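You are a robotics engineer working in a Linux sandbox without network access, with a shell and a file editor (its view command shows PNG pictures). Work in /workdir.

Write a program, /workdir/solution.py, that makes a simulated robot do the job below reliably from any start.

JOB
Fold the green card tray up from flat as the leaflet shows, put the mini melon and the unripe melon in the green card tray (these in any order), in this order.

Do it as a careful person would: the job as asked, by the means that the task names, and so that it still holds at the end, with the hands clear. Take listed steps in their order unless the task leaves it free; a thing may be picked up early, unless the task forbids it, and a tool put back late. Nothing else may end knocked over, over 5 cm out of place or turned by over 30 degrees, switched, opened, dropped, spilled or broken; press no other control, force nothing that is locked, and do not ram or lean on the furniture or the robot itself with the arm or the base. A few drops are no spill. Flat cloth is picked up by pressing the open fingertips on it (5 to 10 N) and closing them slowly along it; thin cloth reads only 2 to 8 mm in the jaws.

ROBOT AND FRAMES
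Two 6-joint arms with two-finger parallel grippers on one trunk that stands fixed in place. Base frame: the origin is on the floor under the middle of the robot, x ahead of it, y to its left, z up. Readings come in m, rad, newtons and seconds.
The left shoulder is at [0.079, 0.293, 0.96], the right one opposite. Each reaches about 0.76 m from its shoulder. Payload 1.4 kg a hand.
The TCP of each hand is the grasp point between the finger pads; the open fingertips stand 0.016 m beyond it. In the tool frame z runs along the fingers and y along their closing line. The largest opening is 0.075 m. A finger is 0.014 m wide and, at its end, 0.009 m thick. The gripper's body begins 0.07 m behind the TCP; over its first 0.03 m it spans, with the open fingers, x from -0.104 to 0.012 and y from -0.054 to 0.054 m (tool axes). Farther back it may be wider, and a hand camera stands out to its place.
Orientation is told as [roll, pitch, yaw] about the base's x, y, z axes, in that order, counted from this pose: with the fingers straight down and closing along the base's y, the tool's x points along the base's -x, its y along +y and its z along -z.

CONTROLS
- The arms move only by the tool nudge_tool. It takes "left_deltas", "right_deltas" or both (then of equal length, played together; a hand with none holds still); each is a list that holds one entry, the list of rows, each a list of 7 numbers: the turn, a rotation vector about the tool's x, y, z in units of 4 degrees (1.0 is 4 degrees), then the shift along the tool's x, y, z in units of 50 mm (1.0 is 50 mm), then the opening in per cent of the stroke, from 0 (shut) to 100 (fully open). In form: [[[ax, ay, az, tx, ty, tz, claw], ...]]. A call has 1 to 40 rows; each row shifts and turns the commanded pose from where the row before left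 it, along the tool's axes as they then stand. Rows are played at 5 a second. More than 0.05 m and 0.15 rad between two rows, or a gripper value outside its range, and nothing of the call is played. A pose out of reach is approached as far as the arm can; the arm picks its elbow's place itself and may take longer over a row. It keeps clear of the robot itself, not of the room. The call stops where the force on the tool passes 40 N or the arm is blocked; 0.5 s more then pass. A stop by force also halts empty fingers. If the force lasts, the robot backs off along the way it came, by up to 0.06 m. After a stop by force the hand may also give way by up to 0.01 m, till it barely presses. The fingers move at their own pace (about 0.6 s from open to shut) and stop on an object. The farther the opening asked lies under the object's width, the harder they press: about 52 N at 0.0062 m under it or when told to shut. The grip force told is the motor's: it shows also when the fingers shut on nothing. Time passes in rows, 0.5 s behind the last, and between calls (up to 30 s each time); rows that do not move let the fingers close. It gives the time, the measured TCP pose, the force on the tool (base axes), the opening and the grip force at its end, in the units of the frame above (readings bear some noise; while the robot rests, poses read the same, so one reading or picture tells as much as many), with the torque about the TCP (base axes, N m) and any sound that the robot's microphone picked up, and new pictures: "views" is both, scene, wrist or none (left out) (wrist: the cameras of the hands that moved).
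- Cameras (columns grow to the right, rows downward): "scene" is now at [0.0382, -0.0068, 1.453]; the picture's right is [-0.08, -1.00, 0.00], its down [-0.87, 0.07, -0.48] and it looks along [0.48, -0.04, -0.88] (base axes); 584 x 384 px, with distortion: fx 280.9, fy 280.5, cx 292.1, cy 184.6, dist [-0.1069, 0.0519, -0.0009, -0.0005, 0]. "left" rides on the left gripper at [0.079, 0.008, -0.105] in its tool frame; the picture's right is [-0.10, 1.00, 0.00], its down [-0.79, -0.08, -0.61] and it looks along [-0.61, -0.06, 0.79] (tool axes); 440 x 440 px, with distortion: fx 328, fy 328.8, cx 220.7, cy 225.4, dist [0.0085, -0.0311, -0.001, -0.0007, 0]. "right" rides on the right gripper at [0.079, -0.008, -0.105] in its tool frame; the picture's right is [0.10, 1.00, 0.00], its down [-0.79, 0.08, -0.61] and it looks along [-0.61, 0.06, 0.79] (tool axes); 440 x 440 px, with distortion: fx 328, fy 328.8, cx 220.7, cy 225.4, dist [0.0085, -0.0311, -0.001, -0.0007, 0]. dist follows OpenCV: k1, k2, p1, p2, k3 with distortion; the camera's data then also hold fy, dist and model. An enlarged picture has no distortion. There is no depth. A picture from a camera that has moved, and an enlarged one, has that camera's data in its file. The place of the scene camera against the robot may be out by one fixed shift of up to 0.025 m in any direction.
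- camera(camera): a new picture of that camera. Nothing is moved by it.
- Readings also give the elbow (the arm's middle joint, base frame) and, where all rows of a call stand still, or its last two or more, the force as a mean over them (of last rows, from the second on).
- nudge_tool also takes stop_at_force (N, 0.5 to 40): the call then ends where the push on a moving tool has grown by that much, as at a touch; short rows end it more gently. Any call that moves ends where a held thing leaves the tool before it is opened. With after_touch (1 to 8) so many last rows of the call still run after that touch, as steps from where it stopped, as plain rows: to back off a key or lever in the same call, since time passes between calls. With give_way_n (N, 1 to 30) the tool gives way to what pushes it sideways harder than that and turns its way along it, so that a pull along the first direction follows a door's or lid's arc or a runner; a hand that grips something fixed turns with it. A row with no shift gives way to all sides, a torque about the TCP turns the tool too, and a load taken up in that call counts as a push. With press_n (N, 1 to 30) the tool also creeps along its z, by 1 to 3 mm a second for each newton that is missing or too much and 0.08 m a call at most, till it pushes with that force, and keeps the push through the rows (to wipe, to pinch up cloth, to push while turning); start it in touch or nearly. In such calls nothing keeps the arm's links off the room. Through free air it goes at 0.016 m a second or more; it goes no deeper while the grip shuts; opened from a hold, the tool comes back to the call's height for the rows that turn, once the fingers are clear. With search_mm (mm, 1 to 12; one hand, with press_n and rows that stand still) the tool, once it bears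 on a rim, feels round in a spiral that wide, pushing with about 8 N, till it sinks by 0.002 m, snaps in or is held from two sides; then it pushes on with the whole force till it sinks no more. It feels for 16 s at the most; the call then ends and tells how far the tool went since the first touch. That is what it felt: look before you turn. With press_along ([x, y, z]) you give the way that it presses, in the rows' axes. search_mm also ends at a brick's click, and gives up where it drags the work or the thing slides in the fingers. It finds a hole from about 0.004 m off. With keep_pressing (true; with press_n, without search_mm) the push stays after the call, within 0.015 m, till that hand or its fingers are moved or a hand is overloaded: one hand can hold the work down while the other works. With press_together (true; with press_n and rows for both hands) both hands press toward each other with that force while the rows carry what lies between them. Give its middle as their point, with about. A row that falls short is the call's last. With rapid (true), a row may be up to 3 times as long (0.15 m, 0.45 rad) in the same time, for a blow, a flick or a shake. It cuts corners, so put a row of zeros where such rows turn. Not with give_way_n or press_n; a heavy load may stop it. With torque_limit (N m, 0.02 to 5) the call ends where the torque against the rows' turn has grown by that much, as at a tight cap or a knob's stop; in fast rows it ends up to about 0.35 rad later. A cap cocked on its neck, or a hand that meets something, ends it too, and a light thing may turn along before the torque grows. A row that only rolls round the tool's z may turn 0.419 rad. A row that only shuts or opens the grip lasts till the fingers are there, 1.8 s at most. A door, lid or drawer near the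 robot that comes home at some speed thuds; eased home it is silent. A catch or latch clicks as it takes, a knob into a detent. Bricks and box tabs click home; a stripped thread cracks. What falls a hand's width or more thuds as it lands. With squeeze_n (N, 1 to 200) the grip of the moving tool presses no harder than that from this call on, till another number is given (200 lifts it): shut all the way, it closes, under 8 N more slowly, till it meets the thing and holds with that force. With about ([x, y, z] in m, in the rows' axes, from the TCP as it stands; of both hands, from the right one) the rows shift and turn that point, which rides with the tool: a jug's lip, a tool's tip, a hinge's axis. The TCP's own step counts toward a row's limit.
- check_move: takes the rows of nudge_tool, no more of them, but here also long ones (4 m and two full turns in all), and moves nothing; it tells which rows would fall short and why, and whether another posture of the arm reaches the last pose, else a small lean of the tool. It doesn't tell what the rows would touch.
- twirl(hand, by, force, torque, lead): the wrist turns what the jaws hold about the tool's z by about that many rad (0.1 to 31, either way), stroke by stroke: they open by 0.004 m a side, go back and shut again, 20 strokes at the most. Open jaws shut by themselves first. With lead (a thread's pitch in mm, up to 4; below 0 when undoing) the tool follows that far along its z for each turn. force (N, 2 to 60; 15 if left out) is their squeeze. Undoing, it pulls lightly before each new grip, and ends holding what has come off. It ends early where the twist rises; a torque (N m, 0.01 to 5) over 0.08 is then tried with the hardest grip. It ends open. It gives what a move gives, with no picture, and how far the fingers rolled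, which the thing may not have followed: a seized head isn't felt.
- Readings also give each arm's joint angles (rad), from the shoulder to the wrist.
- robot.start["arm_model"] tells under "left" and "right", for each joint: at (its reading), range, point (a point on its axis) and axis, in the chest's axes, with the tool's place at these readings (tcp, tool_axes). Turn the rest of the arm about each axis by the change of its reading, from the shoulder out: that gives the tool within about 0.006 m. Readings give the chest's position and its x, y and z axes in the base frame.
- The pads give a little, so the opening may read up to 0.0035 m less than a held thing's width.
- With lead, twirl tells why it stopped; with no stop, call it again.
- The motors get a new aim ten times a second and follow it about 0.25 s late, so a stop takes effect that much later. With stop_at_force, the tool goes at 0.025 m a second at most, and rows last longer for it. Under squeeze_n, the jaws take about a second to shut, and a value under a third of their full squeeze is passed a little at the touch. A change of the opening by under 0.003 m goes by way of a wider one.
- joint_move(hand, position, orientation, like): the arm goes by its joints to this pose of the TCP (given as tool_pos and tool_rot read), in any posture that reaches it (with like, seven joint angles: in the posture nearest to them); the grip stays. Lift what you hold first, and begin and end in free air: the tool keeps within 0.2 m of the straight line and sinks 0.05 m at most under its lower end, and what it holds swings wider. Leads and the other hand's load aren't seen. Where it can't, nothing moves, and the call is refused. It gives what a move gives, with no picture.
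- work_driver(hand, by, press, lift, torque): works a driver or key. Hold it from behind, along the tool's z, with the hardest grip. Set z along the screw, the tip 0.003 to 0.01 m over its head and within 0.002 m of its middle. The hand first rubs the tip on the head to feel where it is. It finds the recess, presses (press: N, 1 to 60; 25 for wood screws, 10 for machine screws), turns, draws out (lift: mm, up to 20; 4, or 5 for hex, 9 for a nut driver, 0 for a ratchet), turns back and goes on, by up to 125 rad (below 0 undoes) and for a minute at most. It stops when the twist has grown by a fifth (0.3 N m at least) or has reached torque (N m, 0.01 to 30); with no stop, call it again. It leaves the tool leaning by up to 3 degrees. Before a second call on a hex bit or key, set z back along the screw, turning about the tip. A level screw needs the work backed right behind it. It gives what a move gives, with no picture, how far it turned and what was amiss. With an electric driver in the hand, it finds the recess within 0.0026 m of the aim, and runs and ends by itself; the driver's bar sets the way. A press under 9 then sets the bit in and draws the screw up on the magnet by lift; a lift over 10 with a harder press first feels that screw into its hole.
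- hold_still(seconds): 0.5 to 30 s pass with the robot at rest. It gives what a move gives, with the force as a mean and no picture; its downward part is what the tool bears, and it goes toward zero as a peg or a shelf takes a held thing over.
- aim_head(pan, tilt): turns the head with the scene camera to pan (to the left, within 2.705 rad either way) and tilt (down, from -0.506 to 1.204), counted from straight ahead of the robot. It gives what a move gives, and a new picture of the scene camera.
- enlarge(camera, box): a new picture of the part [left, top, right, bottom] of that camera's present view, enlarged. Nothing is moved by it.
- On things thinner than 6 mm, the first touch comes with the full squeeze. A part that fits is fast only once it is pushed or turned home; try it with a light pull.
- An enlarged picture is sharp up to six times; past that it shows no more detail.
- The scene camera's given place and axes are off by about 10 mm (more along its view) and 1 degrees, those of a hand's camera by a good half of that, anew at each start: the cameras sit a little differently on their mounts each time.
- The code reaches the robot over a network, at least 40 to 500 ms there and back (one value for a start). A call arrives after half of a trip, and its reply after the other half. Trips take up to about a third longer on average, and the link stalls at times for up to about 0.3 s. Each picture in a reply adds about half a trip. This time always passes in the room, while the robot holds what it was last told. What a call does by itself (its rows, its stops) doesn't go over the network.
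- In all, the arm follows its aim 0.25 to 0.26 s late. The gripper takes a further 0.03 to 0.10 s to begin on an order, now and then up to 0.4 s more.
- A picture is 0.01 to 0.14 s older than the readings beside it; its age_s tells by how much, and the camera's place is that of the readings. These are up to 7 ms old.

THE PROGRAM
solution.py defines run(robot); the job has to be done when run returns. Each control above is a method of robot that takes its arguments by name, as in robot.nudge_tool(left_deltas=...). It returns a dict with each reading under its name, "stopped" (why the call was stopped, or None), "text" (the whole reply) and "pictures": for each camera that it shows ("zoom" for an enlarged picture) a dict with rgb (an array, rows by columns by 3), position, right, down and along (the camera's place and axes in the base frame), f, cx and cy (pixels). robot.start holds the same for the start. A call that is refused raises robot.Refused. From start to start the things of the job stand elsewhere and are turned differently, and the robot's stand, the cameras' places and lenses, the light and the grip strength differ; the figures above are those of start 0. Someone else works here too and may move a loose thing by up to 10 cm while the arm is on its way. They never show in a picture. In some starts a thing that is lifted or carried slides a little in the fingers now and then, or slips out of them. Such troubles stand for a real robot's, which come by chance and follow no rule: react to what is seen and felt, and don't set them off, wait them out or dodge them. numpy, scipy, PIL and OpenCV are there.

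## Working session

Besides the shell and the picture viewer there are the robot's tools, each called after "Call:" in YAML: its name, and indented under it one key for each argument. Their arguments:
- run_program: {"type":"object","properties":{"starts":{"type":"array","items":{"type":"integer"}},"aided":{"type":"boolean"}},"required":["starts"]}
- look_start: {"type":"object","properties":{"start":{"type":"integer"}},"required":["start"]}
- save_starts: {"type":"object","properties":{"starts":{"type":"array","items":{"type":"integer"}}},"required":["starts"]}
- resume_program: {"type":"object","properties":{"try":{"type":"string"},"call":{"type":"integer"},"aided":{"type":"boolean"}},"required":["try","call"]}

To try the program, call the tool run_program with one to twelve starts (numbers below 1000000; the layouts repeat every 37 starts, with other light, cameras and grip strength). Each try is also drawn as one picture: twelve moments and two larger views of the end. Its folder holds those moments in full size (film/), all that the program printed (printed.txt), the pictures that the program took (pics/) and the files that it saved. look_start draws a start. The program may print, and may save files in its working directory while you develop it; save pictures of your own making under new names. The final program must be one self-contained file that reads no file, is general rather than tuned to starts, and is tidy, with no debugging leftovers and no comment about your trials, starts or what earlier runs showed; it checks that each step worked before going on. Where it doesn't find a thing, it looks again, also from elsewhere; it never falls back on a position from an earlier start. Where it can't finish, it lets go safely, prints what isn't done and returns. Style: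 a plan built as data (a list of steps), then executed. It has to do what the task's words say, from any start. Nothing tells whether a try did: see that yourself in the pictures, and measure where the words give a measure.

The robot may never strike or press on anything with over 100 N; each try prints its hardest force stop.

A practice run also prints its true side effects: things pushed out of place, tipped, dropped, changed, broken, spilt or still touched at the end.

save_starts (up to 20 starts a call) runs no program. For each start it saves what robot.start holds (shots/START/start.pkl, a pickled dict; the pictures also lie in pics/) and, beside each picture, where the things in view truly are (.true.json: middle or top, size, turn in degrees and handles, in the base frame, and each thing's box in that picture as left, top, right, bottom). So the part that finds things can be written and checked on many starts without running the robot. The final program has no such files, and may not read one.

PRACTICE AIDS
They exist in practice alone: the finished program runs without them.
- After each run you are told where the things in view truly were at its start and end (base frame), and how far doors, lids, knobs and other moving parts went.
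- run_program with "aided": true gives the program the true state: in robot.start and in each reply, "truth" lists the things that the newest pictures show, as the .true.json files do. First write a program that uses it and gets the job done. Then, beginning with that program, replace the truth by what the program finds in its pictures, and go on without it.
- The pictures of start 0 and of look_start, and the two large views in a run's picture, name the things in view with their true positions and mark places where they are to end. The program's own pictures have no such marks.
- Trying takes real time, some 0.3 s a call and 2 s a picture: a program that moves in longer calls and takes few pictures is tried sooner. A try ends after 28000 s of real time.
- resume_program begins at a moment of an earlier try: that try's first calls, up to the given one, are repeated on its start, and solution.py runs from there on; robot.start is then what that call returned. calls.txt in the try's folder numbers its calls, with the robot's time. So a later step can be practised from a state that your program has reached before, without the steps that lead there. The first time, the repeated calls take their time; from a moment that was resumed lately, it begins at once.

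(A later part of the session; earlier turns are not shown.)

```bash
cd /workdir && ls && wc -l src/*.py && cat final.sh && cat src/f_steps.py
```

```text
__pycache__
a.txt
all.py
b.txt
body.py
cmap.py
col.py
crop.py
dev.py
e1.py
e10.py
e11.py
e2.py
e3.py
e4.py
e5.py
e6.py
e7.py
e8.py
e80.py
e81.py
e9.py
ed.py
ed18.py
ed19.py
errs.pkl
final.sh
geo.py
leaf.pkl
lib0.py
m1.out
m13.txt
m14.txt
mk.sh
mock.out
mock.py
mock_all.txt
mont.py
mounts.pkl
mounts_old.pkl
old
p.out
pics
runs
sh.py
shots
sol_full.py
solution.py
src
st.py
start0
surveys
t.py
t1.py
t10.py
t11.py
t12.py
t13.py
t14.py
t15.py
t16.py
t17.py
t18.py
t19.py
t2.py
t20.py
t21.py
t22.py
t23.py
t24.py
t25.py
t26.py
t27.py
t28.py
t29.py
t3.py
t30.py
t31.py
t32.py
t33.py
t34.py
t35.py
t36.py
t37.py
t38.py
t39.py
t4.py
t40.py
t41.py
t42.py
t43.py
t44.py
t45.py
t46.py
t5.py
t50.py
t51.py
t52.py
t53.py
t54.py
t55.py
t56.py
t57.py
t58.py
t59.py
t6.py
t60.py
t61.py
t62.py
t63.py
t64.py
t65.py
t66.py
t67.py
t68.py
t69.py
t7.py
t70.py
t71.py
t72.py
t73.py
t74.py
t75.py
t8.py
t9.py
tab.py
tabs.pkl
taus.npy
top.py
top.txt
tr.py
tr.sh
tr2.py
unused.py
v
vlib.py
   234 src/a_arm.py
   113 src/b_tray.py
   107 src/c_rig.py
   538 src/d_plan.py
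   530 src/e_see.py
   684 src/f_steps.py
   145 src/g_run.py
  2351 total
#!/bin/bash
cd /workdir; cat src/*.py | sed -E '/^ *(self|job)\.note\(/d; /^ *job\.begin\(/d; s/JOB\(robot\)/Job(robot)/; s/except Moved as trouble:/except Moved:/' > solution.py; python3 -m py_compile solution.py
# ------------------------------------------------------------------ doing the steps

DRAG_FORCE, FOLD_FORCES, RIM_FORCE = 10, (16, 24), 18
LIGHT_SQUEEZE, MELON_SQUEEZE, FULL_SQUEEZE = 14, 22, 200
TAB_SQUEEZES, TAB_DEPTHS, TAB_FORCE = (14, 8, 5, 11, 8, 6), (0.008, 0.013, 0.018), 22
GRASP_DEPTHS = [(0, 0), (0.005, 0), (0.01, 0), (0.004, 0.008), (0.008, 0.008), (0.004, 0.015), (0.008, 0.015), (0.008, 0.022), (0.012, 0.022)]
CREASE_SECONDS, LOOKOUT, LAY_REACH, HOPELESS = 8, 0.15, 0.535, 7
SPACINGS = (0.022, 0.004, -0.012, -0.036)  # between the card and other things; below zero they are nudged a little
LEAST_SPACING = {Melon: 0.004, Rest: -0.012, Leaflet: -0.036}
WALL_NAMES, END_NAMES = {-1: "near", 1: "far"}, {-1: "left", 1: "right"}
ALL_WAYS = unit(np.array([way for way in product((-1, 0, 1), (-1, 0, 1), (0, 1)) if any(way)]))
PARKED = {arm: np.array([swing, -0.05, 1.45, 1.4, np.pi / 2, 0.0]) for arm, swing in zip(ARMS, (-0.4, 0.05))}


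class Moved(StepFailed):
    """A thing is no longer where the stroke was planned for."""


def parked(arm, swing=None):
    """A pose high up and out of the way. The right arm stays in front of its shoulder: the table may end at a wall there."""
    return chain(arm, PARKED[arm] if swing is None else np.array([swing, *PARKED[arm][1:]]), FULL_OPENING)[0]


class Job:
    """What is known of the table, and the actions of which the steps are made."""

    def __init__(self, robot):
        self.rig = Rig(robot)
        self.eyes = Eyes(self.rig)
        self.tray, self.leaflet, self.rest, self.table, self.melons = None, None, None, None, {}
        self.holder, self.hold_force, self.held, self.cornered = None, 0, None, False
        self.clicks, self.pried = Counter(), set()  # by end; the creases at whose edge a lift has been tried
        self.tried, self.spurned = [], []  # the tool's axes in this try at a step, and in the tries that went wrong
        self.reviewed = False

    def obstacles(self, *but):
        things = self.leaflet, self.rest, *self.melons.values()
        return [thing for thing in things if thing and not any(thing is other for other in but)]

    # ---- looking

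    def sweep(self, arm, swings=(0.05, 0.4, 0.75)):
        """A hand's views of the table from high above it, and its poses for them."""
        views, poses = [], []
        for swing in swings:
            self.travel(arm, parked(arm, swing))
            views.append(self.eyes.hand(arm))
            poses.append(self.rig.pose(arm))
        self.travel(arm, parked(arm))
        return views, poses

    def park(self, arms=ARMS):
        for arm in sorted(arms, key=lambda arm: -self.rig.pose(arm).tip[2]):
            if length(self.rig.pose(arm).p - parked(arm).p) > 0.02 and not self.holds(arm):
                self.travel(arm, parked(arm))

    def survey(self):
        """Finds the tray, the table, the leaflet, the melons and their rest."""
        for arm in ARMS:
            self.rise(arm, 0.12)
        self.park()
        for swings in ((0.05, 0.4, 0.75), (0.2, 0.55, 0.9)):
            arms, hands = zip(*((arm, view) for arm in ARMS for view in self.eyes.learn_mount(arm, *self.sweep(arm, swings))))
            if seen := self.eyes.calibrate(arms, hands):
                break
        else:
            raise StepFailed("the flat tray is not seen")
        views = [self.eyes.scene(), *seen.views[1:]]
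        self.tray, self.leaflet, self.table = seen.tray, find_leaflet(views), find_table(views, seen.tray)
        if len(self.note_melons(views)) == 2:
            self.rest = Rest.under(*self.melons.values())

    def inland(self, point):
        """How far a point lies within the part of the table that is known to be there."""
        return cv2.pointPolygonTest(self.table, numbers(point[:2]), True)

    def note_melons(self, views):
        """Notes each melon as the surest of these views shows it, and tells which were seen well.
        One that is half hidden by a wall of the tray seems to lie farther off; that counts only for want of better."""
        sights = sorted(((share / (0.005 + view.doubt[3] * length(melon.centre - view.position)), name, melon, view) for view in views
                         for name, (melon, share) in find_melons(view).items()), key=lambda sight: sight[0])
        clear = {name: melon for _, name, melon, view in sights if not self.tray.hides(melon.centre, view.position)}
        self.melons = {name: melon for _, name, melon, _ in sights} | self.melons | clear
        return set(clear)

    def find_melon(self, name):
        """Looks for a melon with the arms out of the way: by the scene camera, then by each hand."""
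        self.melons.pop(name, None)
        self.park()
        for views in (lambda: [self.eyes.scene()], *(lambda arm=arm: self.sweep(arm)[0] for arm in ARMS)):
            if name in self.note_melons(views()):
                return
        if name not in self.melons:
            raise StepFailed(f"the {name} is not seen")

    def inspect(self, creases=()):
        """Looks the tray over with both hands off it."""
        self.let_go()
        self.park()
        self.look(ARMS, [*creases, *self.tray.loose_creases()])

    def look(self, arms, creases=(), search=False, twice=False):
        """Brings the tray up to date; gives how far these hands truly are from where they read."""
        seen = self.eyes.sight(self.tray, arms, creases, search, twice)
        if seen.share < 0.4:
            raise StepFailed("the tray is not seen clearly")
        self.tray = seen.tray
        return [view.error[:3] for view in seen.views[1:]]

    def lookout(self, arm, pose):
        """The pose above this one from which the hand's camera sees the most, as far as the other arm leaves room."""
        way = raised(arm, joints_for(arm, pose), TABLE + LOOKOUT)
        rooms = self.room_at(arm, np.array(way), FULL_OPENING)
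        clear = [*(rooms[2:] > min(rooms[:2][-1] - 0.001, 0.012)), False]
        return chain(arm, way[min(1 + clear.index(False), len(way) - 1)], FULL_OPENING)[0]

    def line_up(self, posture, stroke_of):
        """Looks at the tray from above a stroke, and fits the posture to where the hand sees it."""
        arm, planned = posture.arm, self.tray
        lookout = self.lookout(arm, posture.pose(0))
        if self.held:
            self.travel(arm, lookout.opened(0.0), 0.13)
        else:
            self.travel(arm, lookout)
        error, = self.look([arm])
        if self.tray.distance_to(planned) > 0.02 or np.abs(self.tray.numbers() - planned.numbers())[3:].max() > 0.25:
            raise Moved("the tray is not as it was")
        if not self.held:
            self.rig.move(arm, [lookout.opened(float(posture.pose(0).opening))] * 2)
        return replace(posture, shift=posture.shift - error, path=stroke_of(self.tray).path)

    def look_back(self, arm, creases=(), search=False):
        """Looks at the tray from above the place where a hand has just worked."""
        self.travel(arm, self.lookout(arm, self.rig.pose(arm)).opened(self.rig.told[arm].opening))
        self.look([arm], creases, search)

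    # ---- getting about

    def room_at(self, arm, q, opening):
        """An arm's least gap, at each of these joint angles, to the other arm and the things that stand about."""
        balls = arm_balls(arm, q, opening)
        return np.minimum(gap_between(balls, self.rig.balls(OTHER[arm])) - 0.022, room_in_scene(balls, self.obstacles()))

    def room_over_tray(self, arm, q, opening):
        return self.tray.room_for(arm_balls(arm, q, opening)).min(-1) - 0.01 if self.tray else np.ones(q.shape[:-1])

    def way_out(self, arm, q, opening):
        """Joint angles on the way from a tight spot into free air, each step the one that gains the most room."""
        way, best = [q], -np.inf
        while len(way) < 14:
            options = joints_for(arm, chain(arm, way[-1])[0].shifted(0.015 * ALL_WAYS))
            options = np.vstack([options, way[-1] + 0.04 * np.eye(6)[:3], way[-1] - 0.04 * np.eye(6)[:3]])
            options = options[joint_room(options) >= min(joint_room(q), 0.03)]
            merit = sum(-np.exp(-room(arm, options, opening) / 0.01) for room in (self.room_at, self.room_over_tray))
            if not len(options) or merit.max() <= best or best > -0.003:
                break
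            way.append(options[merit.argmax()])
            best = merit.max()
        return way

    def travel(self, arm, goal, least_height=0.0):
        """Brings a hand through free air to a pose, by the first of several ways that keeps clear of everything."""
        rig = self.rig
        rig.resettle(arm)
        start, best, most = rig.told[arm], None, -np.inf
        opening = max(rig.pose(arm).opening, goal.opening)
        ends = rig.joints(arm), joints_for(arm, goal)
        if joint_room(ends[1]) < -0.02:
            raise StepFailed(f"a pose is out of the {arm} arm's reach")
        if self.leaflet and self.leaflet.room_for(arm_balls(arm, ends[1], goal.opening)).min() < 0:
            raise StepFailed(f"the leaflet is in the {arm} hand's way")
        enough = min(0.015, *self.room_at(arm, np.array(ends), opening) - 0.002)
        for tight, share, height in product((False, True), (0, 0.5, 1), (least_height, 0.16, 0.23, 0.3)):
            if not share and height == least_height:
                exits = [self.way_out(arm, q, opening) if tight else [q] for q in ends]
            out, back = (way[:-1] + raised(arm, way[-1], TABLE + height) for way in exits)
            middle = (out[-1] + back[-1]) / 2
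            across = [out[-1], *([middle + share * (PARKED[arm] - middle)] if share else []), back[-1]]
            way = joint_way([*out[:-1], *across, *back[-2::-1]])
            room = min(self.room_at(arm, way, opening).min(), self.room_over_tray(arm, joint_way(across), opening).min())
            if room > most:
                best, most = way, room
            if room >= enough:
                break
        if most < min(enough, 0.002):
            self.note(f"NOWAY {most:.3f} {enough:.3f} {self.room_at(arm, np.array(ends), opening)} {np.round(ends, 2).tolist()} {rig.joints(OTHER[arm]).round(2)}", arm)
            raise StepFailed(f"the {arm} arm has no clear way")
        openings = np.linspace(start.opening, goal.opening, len(best))
        rig.move(arm, [chain(arm, q, opening)[0] for q, opening in zip(best[1:-1], openings[1:])] + [goal])
        if rig.astray(arm) and length(rig.pose(arm).p - goal.p) < 0.04:
            rig.resettle(arm)
            rig.move(arm, [goal])
        if not rig.arrives(arm, goal, 0.015):
            raise StepFailed(f"the {arm} hand did not get where it was sent")

    def descend(self, arm, goal):
        """From a lookout, straight down to a pose."""
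        way = raised(arm, joints_for(arm, goal), self.rig.told[arm].tip[2] - 0.03)
        if joint_room(way[0]) < -0.02:
            raise StepFailed(f"a pose is out of the {arm} arm's reach")
        self.rig.move(arm, [chain(arm, q, goal.opening)[0] for q in way[::-1]])
        if not self.rig.arrives(arm, goal, 0.012):
            raise StepFailed(f"the {arm} hand did not get down to its place")

    def rise(self, arm, by):
        """Straight up, as far as the other arm leaves room."""
        pose, opening = self.rig.pose(arm), self.rig.told[arm].opening
        way = np.array(raised(arm, self.rig.joints(arm), pose.tip[2] + by))
        gaps = gap_between(arm_balls(arm, way, opening), self.rig.balls(OTHER[arm]))
        count = [*(gaps[1:] > min(gaps[0], ARM_GAP - 0.01)), False].index(False)
        self.rig.move(arm, [chain(arm, q, opening)[0] for q in way[1:count + 1]], step=0.02)

    def make_way(self, arm, poses, gap=0.1):
        """Takes the other arm off if it is near one of these poses of a hand, or the way up from them."""
        other = OTHER[arm]
        way = np.array([q for pose in poses for q in raised(arm, joints_for(arm, pose), TABLE + LOOKOUT)])
        if gap_between(arm_balls(arm, way, FULL_OPENING), self.rig.balls(other)).min() < gap:
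            self.park([other])

    def let_go(self):
        if arm := self.holder:
            self.make_way(arm, [self.rig.pose(arm)], 0.07)
            self.holder = None
            self.rise(arm, 0.09)

    def back_off(self):
        """After trouble: frees both hands, the upper one first, and takes them out of the way, but for one with a melon."""
        rig, self.holder = self.rig, None
        arms = sorted(ARMS, key=lambda arm: -rig.pose(arm).tip[2])
        for arm in arms:
            pose = rig.pose(arm)
            rig.told[arm] = pose.opened(0.0 if self.holds(arm) else min(pose.opening + 0.015 * (pose.opening > 0.001), FULL_OPENING))
            rig.unsure.add(arm)
            with suppress(StepFailed):
                rig.move(arm, [rig.told[arm]] * 2)
                self.rise(arm, TABLE + 0.12 - pose.tip[2])
        for arm in arms * 2:
            with suppress(StepFailed):
                self.park([arm])

    # ---- a place at which the arms can work

    def effort(self, steps, tray, limit=np.inf):
        """The cost of doing the steps in turn, beginning with this tray, the first counting most; it gives up above the limit."""
        total = 0.0
        for number, step in enumerate(steps):
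            stroke = step.stroke(tray)
            rising = tray.folded({crease: max(tray.angles[crease], np.radians(50)) for crease in step.result if crease[0] == "wall"})
            barred = catches(rising) or step.swings and not self.may_stand(step.after(tray), tray)
            cost = HOPELESS if barred else min(plan_hold(step.hold(tray, stroke.trays), stroke, self.obstacles())[0], HOPELESS)
< truncated lines 399-573 >
...fted(UP * 0.012 - lead * 0.036)])
        if not on_table and not step.done(self):
            places = (self.tray.shifted(lead * by) for by in (0.035, -0.03))
            if goal := next(filter(self.may_stand, places), None):
                self.drag(goal)

    def swing(self, step):
        if self.may_stand(step.after(self.tray)):
            posture = self.push_through(step)
            self.withdraw(step, posture.arm, [posture.pose(-1).shifted(UP * up - posture.path[-1].lead * 0.02) for up in (0.003, 0.03)])

    def fold_wall(self, step):
        """The wall is taken on until its ears bear on the flaps, and held there so that the crease takes a set.
        What the hand trails by past upright is made up; a wall that has stood before is pressed harder."""
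        force, last = FOLD_FORCES[int(max(self.tray.degrees(*crease) for crease in step.result) > 60)], -SPARE_WAYPOINTS - 1
        posture = self.push_through(step, SPARE_WAYPOINTS + 5)
        rig, arm, out = self.rig, posture.arm, -posture.path[0].lead
        posture = posture.shifted(-out * np.clip((rig.pose(arm).tip - posture.pose(last - 5).tip) @ out - 0.002, 0, 0.012))
        rig.move(arm, posture.aims()[last - 4:last + 1])
        while last < -1 and rig.load(arm) < force:
            last += 1
            rig.move(arm, [posture.aims()[last]])
        self.note(f"pushed {last}", arm)
        rig.wait(CREASE_SECONDS)
        self.withdraw(step, arm, [posture.pose(last).shifted(UP * up + out * off) for up, off in ((0.015, 0.012), (0.035, 0.035), (0.06, 0.05))])

    def half_fold_wall(self, step):
        posture = self.push_through(step)
        out = -posture.path[0].lead
        self.withdraw(step, posture.arm, [posture.pose(-1).shifted(UP * up + out * off) for up, off in ((0.012, 0.012), (0.035, 0.035))])

    def turn_ear(self, step):
        posture = self.push_through(step)
        self.rig.wait(CREASE_SECONDS)
        inward = posture.path[-1].lead
        self.withdraw(step, posture.arm, [posture.pose(index) for index in range(len(posture.path) - 1, -1, -2)
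                                          if posture.path[index].lead @ inward > 0])

    def nudge(self, step):
        """What the hand trails by is made up."""
        posture = self.push_through(step)
        arm, lead = posture.arm, posture.path[0].lead
        trail = (posture.pose(-1).tip - self.rig.pose(arm).tip) @ lead
        self.rig.move(arm, [posture.aims()[-1].shifted(lead * np.clip(trail - 0.004, 0, 0.012))] * 2, step=0.005)
        self.note(f"pushed on {trail * 1e3:.0f}", arm)
        self.withdraw(step, arm, [posture.pose(0).shifted(-lead * 0.012)])

    def raise_flap(self, step):
        posture = self.push_through(step)
        self.rig.wait(CREASE_SECONDS)
        out = -posture.path[0].lead
        self.withdraw(step, posture.arm, [posture.pose(-1).shifted(UP * up + out * off) for up, off in ((0.01, 0.04), (0.035, 0.06))])

    def roll_flap(self, step):
        """Rolls the inner wall down. Then the holding hand lets go, so that the tray can settle between the jaws."""
        rig, out = self.rig, self.tray.way(step.end, 0)
        afresh = self.tray.degrees("inner", step.end) < ROLLED_BEFORE
        posture = self.push_through(step, squeeze_n=FULL_SQUEEZE if afresh else LIGHT_SQUEEZE)
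        arm, last, holder, self.holder = posture.arm, posture.pose(-1), self.holder, None
        rig.play(holder, [rig.told[holder].shifted(UP * 0.02)], step=0.007)
        if not self.seat_tabs(step.end, arm, last.shifted(out * (last.opening - 0.008) / 2).opened(0.0)):
            self.tray = self.tray.folded(dict(zip(step.result, np.radians([50, 85]))))
        home, here = self.clicks[step.end] > 0, rig.pose(arm).p
        clear = Pose(here, last.R, 0.035) if home else Pose(here + out * 0.008, last.R, FULL_OPENING)
        rig.move(arm, [clear] * 4, squeeze_n=FULL_SQUEEZE)
        rig.move(arm, [clear.shifted(UP * 0.07)], step=0.015)
        self.look_back(arm, () if home else step.creases())
        if self.tray.closed(step.end):
            self.press_rim(step.end, arm, Pose(np.array([*here[:2], last.p[2] + TABLE + OUTER + CARD - last.tip[2] + posture.shift[2]]), last.R))
        if self.tray.closed(step.end) and not self.clicks[step.end]:
            self.look_back(arm, step.creases(), search=True)

    def seat_tabs(self, end, arm, shut):
        """A hard pinch lifts the tabs over the floor and brings them above their slots; a light one, slid down, draws
        them in. The slots are narrow, so this is tried with several squeezes, till the tabs click.
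        Tells whether what the jaws pinch is as thick as a folded end wall."""
        rig, before, inward = self.rig, self.rig.clicks - self.clicks[end], self.tray.way(-end, 0)
        higher = shut.shifted(UP * 0.003)
        for attempt, squeeze in enumerate(TAB_SQUEEZES):
            rig.play(arm, [higher.shifted(inward * 0.004 * (not attempt))] * 2 + [higher] * 3, squeeze_n=FULL_SQUEEZE)
            self.note("pinched", arm)
            if not 0.0055 < rig.pose(arm).opening < 0.018:
                return False
            for depth in TAB_DEPTHS:
                stopped = rig.play(arm, [rig.told[arm]] * 3 + [shut.shifted(-UP * depth)] * 3, step=0.003, squeeze_n=squeeze)
                self.note("pressed", arm)
                self.clicks[end] = rig.clicks - before
                if self.clicks[end] >= 2:
                    return True
                if stopped or rig.load(arm) > TAB_FORCE:
                    break
            rig.play(arm, [Pose(rig.pose(arm).p, shut.R, 0.018)] * 3 + [shut.opened(0.018)] * 2)
        return True

    def press_rim(self, end, arm, rim):
        """Presses on the top of an end wall, over its inner side, to drive its tabs all the way down."""
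        rig, before, rim = self.rig, self.rig.clicks, rim.shifted(self.tray.way(-end * 0.004, 0))
        above = rim.shifted(UP * 0.024)
        rig.move(arm, [rig.told[arm].opened(0.0)] * 3)
        self.descend(arm, above)
        rig.play(arm, [rim, *[pushing(arm, rim, -UP * RIM_FORCE)] * 4], step=0.006)
        self.note("pressed rim", arm)
        rig.move(arm, [above], step=0.012)
        self.rise(arm, 0.05)
        self.clicks[end] += rig.clicks - before

    # ---- the melons

    def holds(self, arm):
        """Whether a hand has a melon in its jaws."""
        if self.held and self.rig.pose(self.held.arm).opening < 0.035:
            self.held = None
        return bool(self.held) and self.held.arm == arm

    def carries(self, name):
        return any(map(self.holds, ARMS)) and self.held.name == name

    def in_tray(self, name):
        return name in self.melons and (np.abs(self.tray.local(self.melons[name].centre)) < [HALF_LENGTH - 0.02, HALF_WIDTH - 0.012, 0.055]).all()

    def from_melon_arm(self, point):
        """How far a point is from the shoulder that is nearest to the melons."""
        spot = self.rest.at(0, 0) if self.rest else point
        return length((point - min(ARM_BASE.values(), key=lambda base: length(base - spot)))[:2])

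    def bring_tray(self, _):
        """Slides the folded tray to where the arm that takes the melons reaches all of its floor."""
        places = sorted(self.places_around(),
                        key=lambda place: max(self.from_melon_arm(place.at(0, 0)), LAY_REACH - 0.025) + 0.3 * place.distance_to(self.tray))
        self.drag(next(filter(self.may_stand, places), self.tray))

    def way_to_roll(self, name):
        """The way in which a melon that is too far for a sure grip comes nearer by rolling, but not off its rest."""
        if not (melon := self.melons.get(name)) or self.in_tray(name):
            return None
        way = min((heading(melon.yaw + side * np.pi / 2) for side in SIDES), key=lambda way: melon.shifted(way * 0.06).beyond_reach())
        gain = melon.beyond_reach() - melon.shifted(way * 0.06).beyond_reach()
        at_edge = self.rest and self.rest.bears(melon) and (self.rest.at(0, 0) - melon.centre) @ way < -0.028
        return None if at_edge or melon.beyond_reach() < -gain / 5 else way

    def look_closely(self, name, arm, within, retreat):
        """Looks at a melon with the hand's camera, and gives how far that shifts it; if it is not about where it was, the hand goes back."""
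        planned = self.melons[name]
        seen = min((melon for melon, _ in find_melons(self.eyes.hand(arm)).values()),
                   key=lambda melon: length(melon.centre - planned.centre), default=None)
        if not seen or length(seen.centre - planned.centre) > within:
            self.rig.move(arm, [retreat], step=0.015)
            raise Moved(f"the {name} is not where it was")
        self.melons[name] = seen
        return seen.centre - planned.centre

    def plan_at(self, name, makers, arms, like=None):
        """The best of some strokes at a melon, where the hand's readings would have it; best with the tool's axes like these.
        If there is none, the arm may pass closer to the leaflet."""
        def choice(arm, maker):
            stroke = maker(melon.shifted(-self.eyes.hand_error(arm)), arm).unlike(self.spurned)
            return arm, stroke if like is None else stroke.tolled(lambda R: 5 * squared_turn(R, like))

        melon = self.melons[name]
        ground = Ground(melon.centre[2] - self.eyes.hand_error(arms[0])[2] - 0.031)
        for give in (0.0, 0.014):
            obstacles = [ground, self.tray, replace(self.leaflet, give=give), *self.obstacles(melon, self.rest, self.leaflet)]
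            posture = plan_alone([choice(arm, maker) for arm in arms for maker in makers], obstacles)[1]
            if posture and (like is None or squared_turn(posture.R, like) < 0.5):
                return posture
        return None

    def roll_melon(self, step):
        """Rolls a far melon a little nearer; the next rail of the rest stops it."""
        rig, name = self.rig, step.melon
        self.let_go()
        self.find_melon(name)
        if (way := self.way_to_roll(name)) is None:
            return
        makers = [partial(melon_roll, way=way, over=over) for over in (0.02, 0.014, 0.008, 0.002)]
        if not (posture := self.plan_at(name, makers, ARMS)):
            raise StepFailed(f"no hand can reach over the {name}")
        arm, lookout = posture.arm, posture.pose(0)
        self.travel(arm, lookout, 0.28)
        self.look_closely(name, arm, 0.05, lookout)
        posture = self.plan_at(name, makers, [arm], posture.R) or posture
        rig.move(arm, [lookout.opened(0.0)] * 3 + [posture.pose(1)], step=0.015)
        rig.move(arm, posture.aims()[1:], step=0.005)
        self.note("rolled", arm)
        rig.move(arm, [posture.pose(-1).shifted(UP * 0.03)], step=0.012)
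        self.travel(arm, parked(arm), 0.28)
        self.find_melon(name)

    def pick_melon(self, step):
        """Closes in on a melon in stages, looking at it anew at each."""
        rig, name = self.rig, step.melon
        self.let_go()
        self.find_melon(name)
        if self.in_tray(name):
            return
        makers = [partial(melon_grasp, short=short, back=back) for short, back in GRASP_DEPTHS]
        if not (posture := self.plan_at(name, makers, ARMS)):
            raise StepFailed(f"no hand can reach the {name}")
        arm, self.tried = posture.arm, [posture.R]
        self.travel(arm, posture.pose(0))
        for stage in (1, 2, 3):
            self.look_closely(name, arm, 0.06 / stage, posture.pose(0))
            posture = self.plan_at(name, makers, [arm], posture.R) or posture
            lag, free = rig.told[arm].p - rig.pose(arm).p, rig.load(arm)
            rig.move(arm, [posture.pose(index).shifted(lag) for index in (stage - 1, stage)], step=0.013 - 0.003 * stage)
            self.note(f"stage {stage} lag {(lag * 1e3).round()} now {((posture.pose(stage).p - rig.pose(arm).p) @ posture.R * 1e3).round()}", arm)
        if length(posture.pose(3).p - rig.pose(arm).p) > 0.011:
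            rig.move(arm, [posture.pose(1)], step=0.01)
            raise StepFailed(f"the fingers did not get round the {name}")
        if rig.load(arm) > free + 4:
            lag = lag + UP * 0.008
            rig.move(arm, [posture.pose(3).shifted(lag)])
        grip = posture.pose(-1).shifted(lag)
        rig.move(arm, [grip], step=0.002)
        rig.move(arm, [grip.opened(0.0)] * 5, squeeze_n=MELON_SQUEEZE)
        melon = self.melons.pop(name)
        axis, offset = heading(melon.yaw) @ posture.R, (melon.centre - self.eyes.hand_error(arm) - posture.pose(-1).p) @ posture.R
        self.held = Held(name, arm, rig.pose(arm).opening, offset * [1, 0, 1], np.arctan(axis[2] / axis[0]))
        self.note("gripped", arm)
        self.rise(arm, 0.05)
        self.note("risen", arm)
        if not self.holds(arm):
            raise StepFailed(f"the {name} is not in the jaws")

    def lay_melon(self, _):
        """Sets the held melon down on the tray's floor, and looks whether it lies there."""
        rig, held, arm = self.rig, self.held, self.held.arm
        others = [melon for name, melon in self.melons.items() if self.in_tray(name)]
        makers = [partial(melon_lay, held=held, spin=spin, others=others) for spin in np.arange(18) * np.pi / 9]
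        (_, posture), maker = min(((plan_alone([(arm, maker(self.tray))], self.obstacles()), maker) for maker in makers),
                                  key=lambda option: option[0][0])
        if posture is None:
            raise StepFailed("the hand cannot get into the tray")
        self.make_way(arm, posture.ends())
        posture = self.line_up(posture, maker)
        pose = posture.pose(-1)
        self.descend(arm, pose.shifted(UP * 0.03).opened(0.0))
        height = rig.touch_down(arm, pose.opened(0.0), 0.023)
        posture = posture.shifted(UP * ((height or rig.pose(arm).p[2]) - pose.p[2]))
        self.note(f"laid {posture.shift[2] * 1e3:.0f}", arm)
        pose = posture.pose(-1)
        rig.move(arm, [pose.opened(0.0)] + [pose.opened(held.width + more) for more in (0.004, 0.008, 0.014)], squeeze_n=FULL_SQUEEZE)
        self.held = None
        rig.move(arm, [posture.pose(0)], step=0.012)
        self.look_back(arm)
        self.find_melon(held.name)

    # ---- the last look

    def review(self, _):
        """Looks the finished work over, and tells what is amiss with it."""
        self.inspect(list(product(("outer", "inner"), SIDES)))
        self.note_melons([self.eyes.scene()])
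        faults = [f"the {END_NAMES[end]} end does not look closed" for end in SIDES if not self.tray.closed(end)]
        faults += [f"the tabs of the {END_NAMES[end]} end were not heard to click home" for end in SIDES if self.clicks[end] < 2]
        faults += [f"the {name} is not in the tray" for name in MELONS if not self.in_tray(name)]
        print(f"Not done: {'; '.join(faults)}." if faults else "The tray is folded and both melons are in it.")
        self.reviewed = True
```

```bash
cd /workdir && cat src/g_run.py
```

```text
# ------------------------------------------------------------------ the plan

@dataclass(eq=False)
class Step:
    """One step: its action, the test that it is done, and for a fold its stroke, its hold and the angles it should leave.

    A step that is not needed only tidies up for the next, and is passed over when its tries are spent.
    """
    name: str
    action: Callable
    done: Callable
    stroke: Callable = None
    hold: Callable = None
    result: dict = field(default_factory=dict)
    also_moves: tuple = ()
    swings: bool = False
    hold_force: float = 18
    end: int = 0
    melon: str = ""
    tries: int = 4
    needed: bool = True

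    def creases(self):
        return (*self.result, *self.also_moves)

    def after(self, tray):
        return swung(tray) if self.swings else tray.folded({crease: np.radians(angle) for crease, angle in self.result.items()})


def wall_steps(side, inland):
    wall, name = ("wall", side), f"the {WALL_NAMES[side]} long wall"
    lift = Step(f"lift {name}", Job.lift_edge, lambda job: job.tray.degrees(*wall) > (8 if wall in job.pried else 36),
                lambda tray: edge_lift(tray, wall, inland), lambda tray, trays: wall_hold(tray, side, trays), {wall: 18}, hold_force=24, tries=6)
    fold = Step(f"fold {name}", Job.fold_wall, lambda job: job.tray.degrees(*wall) > 72, lambda tray: wall_fold(tray, side),
                lambda tray, trays: fold_hold(tray, side, trays), {wall: 86, ("ear", -1, side): -12, ("ear", 1, side): -12}, hold_force=24)
    return lift, [fold, replace(fold, name=f"crease {name} again", done=lambda job: job.tray.degrees(*wall) > 81, tries=2, needed=False)]


def end_steps(end, inland):
    """The steps that turn an end's ears in, and those that close the end over them."""
    outer, inner, name = ("outer", end), ("inner", end), f"the {END_NAMES[end]} end"
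    walls, ears = [("wall", side) for side in SIDES], [("ear", end, side) for side in SIDES]

    def hold(tray, trays):
        return end_hold(tray, end, trays)

    def rolled(job):
        return job.tray.closed(end)

    def lifted(job):
        start, rising, *_ = job.tray.panels()[inner]
        return rolled(job) or (start + INNER * rising)[2] > TABLE + (0.01 if outer in job.pried else 0.035)

    def ear_steps(side):
        ear, wall, ear_name = ("ear", end, side), ("wall", side), f"the {WALL_NAMES[side]} ear of {name}"
        turn_in = Step(f"turn in {ear_name}", Job.turn_ear, lambda job: rolled(job) or job.tray.degrees(*ear) > 70,
                       lambda tray: ear_turn(tray, end, side), hold, {ear: 87}, (wall,))
        return (turn_in,
                replace(turn_in, name=f"square {ear_name}", done=lambda job: rolled(job) or job.tray.degrees(*ear) > 81, tries=2, needed=False),
                Step(f"straighten the {WALL_NAMES[side]} long wall", Job.nudge, lambda job: rolled(job) or job.tray.degrees(*wall) > 84,
                     lambda tray: wall_nudge(tray, side), hold, {wall: 86}, tries=3, needed=False))

    turn_in, square, straighten = zip(*map(ear_steps, SIDES))
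    roll = Step(f"roll the inner wall of {name} over", Job.roll_flap, rolled, lambda tray: flap_roll(tray, end, inland), hold,
                {outer: 90, inner: 180}, hold_force=15, end=end)
    return [turn_in[0], square[0], turn_in[1], square[1]], [
        *turn_in, *square, *straighten,
        Step(f"lift the flap of {name}", Job.lift_edge, lifted, lambda tray: edge_lift(tray, outer, inland), hold,
             {outer: 6, inner: 6}, hold_force=22, tries=6),
        Step(f"raise the outer wall of {name}", Job.raise_flap, lambda job: job.tray.degrees(*outer) > 24, lambda tray: flap_raise(tray, end),
             hold, {outer: 50, inner: 10}, (*walls, *ears)),
        roll, replace(roll, name=f"seat the tabs of {name}", done=lambda job: job.clicks[end] >= 2, tries=2, needed=False)]


def melon_steps(name):
    return [Step(f"roll the {name} nearer", Job.roll_melon, lambda job: job.way_to_roll(name) is None, melon=name, needed=False),
            Step(f"pick up the {name}", Job.pick_melon, lambda job: job.in_tray(name) or job.carries(name), melon=name, tries=6),
            Step(f"lay the {name} in the tray", Job.lay_melon, lambda job: job.in_tray(name), melon=name, tries=6)]


def make_plan(job):
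    """The stages in the leaflet's order. Within a stage, the first step that is not done is the next."""
    (lift_near, fold_near), (lift_far, fold_far) = (wall_steps(side, job.inland) for side in SIDES)
    (left_ears, close_left), (right_ears, close_right) = (end_steps(end, job.inland) for end in SIDES)
    nearest_first = sorted(MELONS, key=lambda name: job.from_melon_arm(job.melons[name].centre) if name in job.melons else np.inf)
    swing = Step("turn the blank aslant", Job.swing, lambda job: abs(np.degrees(job.tray.yaw) + 90) > 20 or lift_near.done(job),
                 blank_swing, pin_hold, also_moves=(("wall", 1),), swings=True, hold_force=7, tries=3, needed=False)
    narrow = replace(fold_far[0], name="half raise the far long wall, to gain room", action=Job.half_fold_wall,
                     stroke=lambda tray: half_fold(tray, 1), done=lambda job: not job.cornered or job.tray.degrees("wall", 1) > 36,
                     result={("wall", 1): 48}, tries=2, needed=False)
    return [("raise the long walls", [lift_far, swing, narrow, lift_near, *fold_near, *fold_far]),
            ("turn the ears in", [replace(step, tries=2, needed=False) for step in left_ears] + right_ears),
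            ("close the right end", close_right),
            ("close the left end", close_left),
            ("bring the tray within reach",
             [Step("slide the tray nearer", Job.bring_tray, lambda job: job.from_melon_arm(job.tray.at(0, 0)) < LAY_REACH,
                   tries=2, needed=False)]),
            ("put the melons in the tray", [step for name in nearest_first for step in melon_steps(name)]),
            ("the last look", [Step("look the work over", Job.review, lambda job: job.reviewed, tries=2)])]


def do_stage(job, steps, later):
    """Works through a stage, and backs off, looks and tries again where a step goes wrong. At its end the tray is looked over."""
    tries, spurned = Counter(), defaultdict(list)

    def pending(steps):
        return [step for step in steps if not step.done(job) and (step.needed or tries[step] < step.tries)]

    while pending(steps):
        step, *ahead = pending(steps) + pending(later) * bool(job.handles())
        if tries[step] >= step.tries:
            raise StepFailed(f"could not {step.name}")
        tries[step] += 1
        job.tried, job.spurned = [], spurned[step]
        try:
            if step.stroke:
                job.make_room([step, *(fold for fold in ahead if fold.stroke and (fold.needed or fold.swings))])
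            job.begin(step)
            step.action(job, step)
            if step.stroke and not pending(steps):
                job.inspect()
            elif step.stroke and tries[step] >= 2 and not step.done(job):
                job.inspect(step.creases())
        except Moved as trouble:
            job.note(f"MOVED {trouble}", "left")
            tries[step] -= 0.75
        except StepFailed as trouble:
            print(f"Trouble in trying to {step.name}: {trouble}")
            spurned[step] += job.tried
            job.back_off()
            with suppress(StepFailed):
                job.look(ARMS, [*step.creases(), *job.tray.loose_creases()], twice=True)


def run(robot):
    job, plan = JOB(robot), [("the whole job", [])]
    try:
        job.survey()
        plan = make_plan(job)
        while plan:
            do_stage(job, plan[0][1], [step for _, steps in plan[1:] for step in steps])
            plan.pop(0)
    except (StepFailed, ArithmeticError, LookupError, ValueError, cv2.error) as trouble:
        print(f"Stopped: {trouble}. Not done: {'; '.join(title for title, _ in plan)}.")
    job.back_off()
```

```bash
cd /workdir && sed -n 225,420p src/f_steps.py
```

```text
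    def back_off(self):
        """After trouble: frees both hands, the upper one first, and takes them out of the way, but for one with a melon."""
        rig, self.holder = self.rig, None
        arms = sorted(ARMS, key=lambda arm: -rig.pose(arm).tip[2])
        for arm in arms:
            pose = rig.pose(arm)
            rig.told[arm] = pose.opened(0.0 if self.holds(arm) else min(pose.opening + 0.015 * (pose.opening > 0.001), FULL_OPENING))
            rig.unsure.add(arm)
            with suppress(StepFailed):
                rig.move(arm, [rig.told[arm]] * 2)
                self.rise(arm, TABLE + 0.12 - pose.tip[2])
        for arm in arms * 2:
            with suppress(StepFailed):
                self.park([arm])

    # ---- a place at which the arms can work

    def effort(self, steps, tray, limit=np.inf):
        """The cost of doing the steps in turn, beginning with this tray, the first counting most; it gives up above the limit."""
        total = 0.0
        for number, step in enumerate(steps):
            stroke = step.stroke(tray)
            rising = tray.folded({crease: max(tray.angles[crease], np.radians(50)) for crease in step.result if crease[0] == "wall"})
            barred = catches(rising) or step.swings and not self.may_stand(step.after(tray), tray)
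            cost = HOPELESS if barred else min(plan_hold(step.hold(tray, stroke.trays), stroke, self.obstacles())[0], HOPELESS)
            total += cost ** 2 / (1 + number)
            if total > limit:
                break
            tray = tray if barred and step.swings else step.after(tray)
        return total

    def may_stand(self, goal, start=None, spacing=SPACINGS[0]):
        """Whether the middle of the floor lies where there is surely table, and the card keeps this gap to all things on its way there."""
        if any(self.inland(goal.at(end * 0.1, side * 0.03)) < 0 for end, side in product(SIDES, SIDES)) or catches(goal):
            return False
        rim = self.tray.local(MODEL.place(MODEL.frames(self.tray), slice(None, None, 5))[0])
        places = [(start or self.tray).toward(goal, share) for share in np.linspace(0, 1, 6)]
        rims = np.pad([place.at(0, 0) + rim @ turn(UP * place.yaw).T for place in places], ((0, 0), (0, 0), (0, 1)))
        rooms = ((thing.room_for(rims).min(1), max(spacing, LEAST_SPACING[type(thing)])) for thing in self.obstacles())
        return all(room.min() >= min(room[0], least) - 0.003 for room, least in rooms)

    def handles(self):
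        return [side for side in SIDES if self.tray.degrees("wall", side) > 70]

    def places_around(self, spins=(0,), fineness=1):
        grid = np.arange(-0.18, 0.19, 0.03) / fineness
        return [self.tray.shifted((x, y), np.radians(spin) / fineness) for x, y, spin in product(grid, grid, spins)]

    def better_place(self, steps, spacing):
        """If the arms cannot do the first of these steps well where the tray is, a better place for all of them.
        If they cannot do it at all, and no place is found, the search is made finer."""
        tray, goal = self.tray, None
        if (first := self.effort(steps[:1], tray)) < 2.7 ** 2:
            return None
        least = self.effort(steps, tray) - 3
        handy = PLACE_FOR_ENDS if len(self.handles()) == 2 else PLACE_FOR_WALLS
        for fineness in (1, 2.5):
            places = sorted(self.places_around(range(-70, 71, 10) if self.handles() else [0], fineness),
                            key=lambda place: place.distance_to(handy) + 0.5 * place.distance_to(tray))
            allowed = (place for place in places if self.may_stand(place, spacing=spacing))
            better = (place for place in islice(allowed, 120) if self.effort(steps[:1], place) < first - 1)
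            for place in islice(better, 20):
                toll = 20 * place.distance_to(tray)
                if (effort := self.effort(steps, place, least - toll) + toll) < least:
                    least, goal = effort, place
            if goal or first < HOPELESS ** 2:
                break
        return goal

    def make_room(self, steps):
        """Slides the tray to a better place, if need be. Where a step cannot be done otherwise, a flat blank is first noted
        as cornered, so that it is made narrower; then the card may come ever closer to the things about it."""
        for spacing in SPACINGS:
            if (goal := self.better_place(steps, spacing)) or not steps[0].needed or self.effort(steps[:1], self.tray) < HOPELESS ** 2:
                break
            if not self.cornered and not self.handles():
                self.cornered = True
                raise Moved("the blank has no room for this step")
        for tolerance in (0, 0.02, 0.03, 0.04):
            if goal and self.tray.distance_to(goal) > tolerance:
                self.drag(goal)

    def drag(self, goal):
        """Slides the tray to a place, or as far toward it as one arm can; a flat one only without turning."""
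        rig, handles = self.rig, self.handles()
        goal = goal if handles else replace(goal, yaw=self.tray.yaw)
        if self.tray.distance_to(goal) < 0.015:
            return
        self.let_go()
        for share in (1, 0.6, 0.3):
            near = self.tray.toward(goal, share)
            makers = [partial(wall_carry, goal=near, side=side) for side in handles] or [partial(floor_drag, goal=near)]
            (_, posture), maker = min(((plan_alone([(arm, maker(self.tray)) for arm in ARMS], self.obstacles()), maker) for maker in makers),
                                      key=lambda option: option[0][0])
            if posture:
                break
        else:
            raise StepFailed("no arm can slide the tray")
        self.make_way(posture.arm, posture.ends())
        arm, posture = posture.arm, self.line_up(posture, maker)
        poses = [posture.pose(index) for index in range(len(posture.path))]
        if handles:
            self.descend(arm, poses[0])
            rig.move(arm, [poses[0].opened(0.0)] * 3, squeeze_n=LIGHT_SQUEEZE)
            rig.move(arm, [pose.opened(0.0) for pose in poses], step=0.015)
            rig.move(arm, [poses[-1]] * 2, squeeze_n=FULL_SQUEEZE)
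        else:
            self.descend(arm, poses[0].shifted(UP * 0.016))
            rig.move(arm, [poses[0].shifted(-UP * 0.002)], step=0.009)
            rig.play(arm, [pose.shifted(-UP * 0.002) for pose in [poses[0]] * 4 + poses], step=0.012,
                     press_n=DRAG_FORCE, press_along=numbers(-posture.R[2]))
            rig.unsure.add(arm)
        self.rise(arm, 0.04)
        self.tray = near
        self.look_back(arm, search=True)

    # ---- folding

    def beside_holder(self, stroke):
        """The cost of the free arm's best posture for a stroke, and that posture."""
        if not (postures := Postures(OTHER[self.holder], stroke, self.obstacles())):
            return np.inf, None
        cost, _, index = postures.best_beside(self.rig.pose(self.holder).tip[None], self.rig.balls(self.holder)[None], [0], ARM_GAP - 0.007)
        return cost, None if index is None else postures[index]

    def cost_to_stay(self, holding, stroke):
        """The cost of a stroke if the holding hand stays as it is."""
        cramped = max(holding.margin - holding.room_for(self.rig.balls(self.holder)), 0)
        return self.beside_holder(stroke)[0] + holding.toll(self.rig.pose(self.holder).R) + 100 * cramped

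    def get_set(self, step):
        """Sees that one hand holds the tray down for a step, and lines the other up above its stroke."""
        rig, stroke = self.rig, step.stroke(self.tray).unlike(self.spurned)
        holding = step.hold(self.tray, stroke.trays).unlike(self.spurned)
        cost, hold = plan_hold(holding, stroke, self.obstacles())
        if not self.holder or step.swings or not self.cost_to_stay(holding, stroke) < cost + 0.6:
            self.let_go()
            if hold is None:
                raise StepFailed("the arms cannot reach that part of the tray")
            self.tried = [hold.R]
            self.make_way(hold.arm, hold.ends())
            pose = replace(self.line_up(hold, lambda tray: step.hold(tray, [])), shift=hold.shift).pose(0)
            self.descend(hold.arm, pose.shifted(UP * 0.016))
            rig.move(hold.arm, [pose.shifted(-UP * 0.002)], step=0.009)
            self.holder, self.hold_force = hold.arm, 0
        if step.hold_force != self.hold_force:
            rig.bear_down(self.holder, step.hold_force)
            self.hold_force = step.hold_force
        _, posture = self.beside_holder(step.stroke(self.tray).unlike(self.spurned))
        if posture is None:
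            raise StepFailed("the free arm finds no posture for its stroke")
        self.tried = [posture.R]
        return self.line_up(posture, step.stroke)

    def set_before(self, posture):
        """Sets the fingertips a little before the start of a stroke. One that starts near the table is fitted
        to its felt height; gives that posture, and whether the table was felt."""
        first = posture.path[0]
        start = posture.pose(0).shifted(-first.lead * 0.014)
        if first.point[2] > TABLE + 0.005:
            self.descend(posture.arm, start)
            return posture, False
        self.descend(posture.arm, start.shifted(UP * 0.016))
        start = start.shifted(UP * (TABLE - first.point[2]))
        height = self.rig.touch_down(posture.arm, start, 0.009)
        return posture.shifted(UP * (height - start.p[2] if height else 0)), bool(height)

    def push_through(self, step, spare=0, **options):
        """Runs a step's stroke, but for so many waypoints at its end."""
        posture, _ = self.set_before(self.get_set(step))
        arm, first, start = posture.arm, posture.path[0], posture.pose(0)
        run_up = [pushing(arm, start.shifted(first.lead * 0.014 * (t - 1)), first.force * t) for t in (0.33, 0.67)]
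        self.tray = step.after(self.tray)
        self.rig.move(arm, run_up + posture.aims()[:len(posture.path) - spare], **options)
        self.note("pushed", arm)
        return posture

    def withdraw(self, step, arm, way):
        """Takes the hand off the card, and looks what has become of it."""
        self.rig.move(arm, way, step=0.015)
        self.look_back(arm, step.creases(), step.swings)
        if not step.done(self):
            self.pried.difference_update(step.result)

    def lift_edge(self, step):
        """Where no table is felt the fingertips go lower; if its edge then was in their way, the tray is slid from it."""
        posture, on_table = self.set_before(self.get_set(step))
        posture = posture if on_table else posture.shifted(-UP * 0.006)
        rig, arm, lead, start = self.rig, posture.arm, posture.path[0].lead, posture.pose(0)
        rig.move(arm, [pushing(arm, start.shifted(-lead * before), lead * push - UP * down)
                       for before, push, down in [(0.009, 1, 2), (0.004, 3, 2), (0, 5, 3), (0, 8, 3), (0, 10, 3), (0, 10, 1)]])
        beyond = lead @ (rig.pose(arm).tip - start.tip)
        self.note(f"at edge {beyond * 1e3:.0f} dz {posture.shift[2] * 1e3:.0f} {on_table}", arm)
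        if beyond < 0.02:
            self.tray = step.after(self.tray)
```

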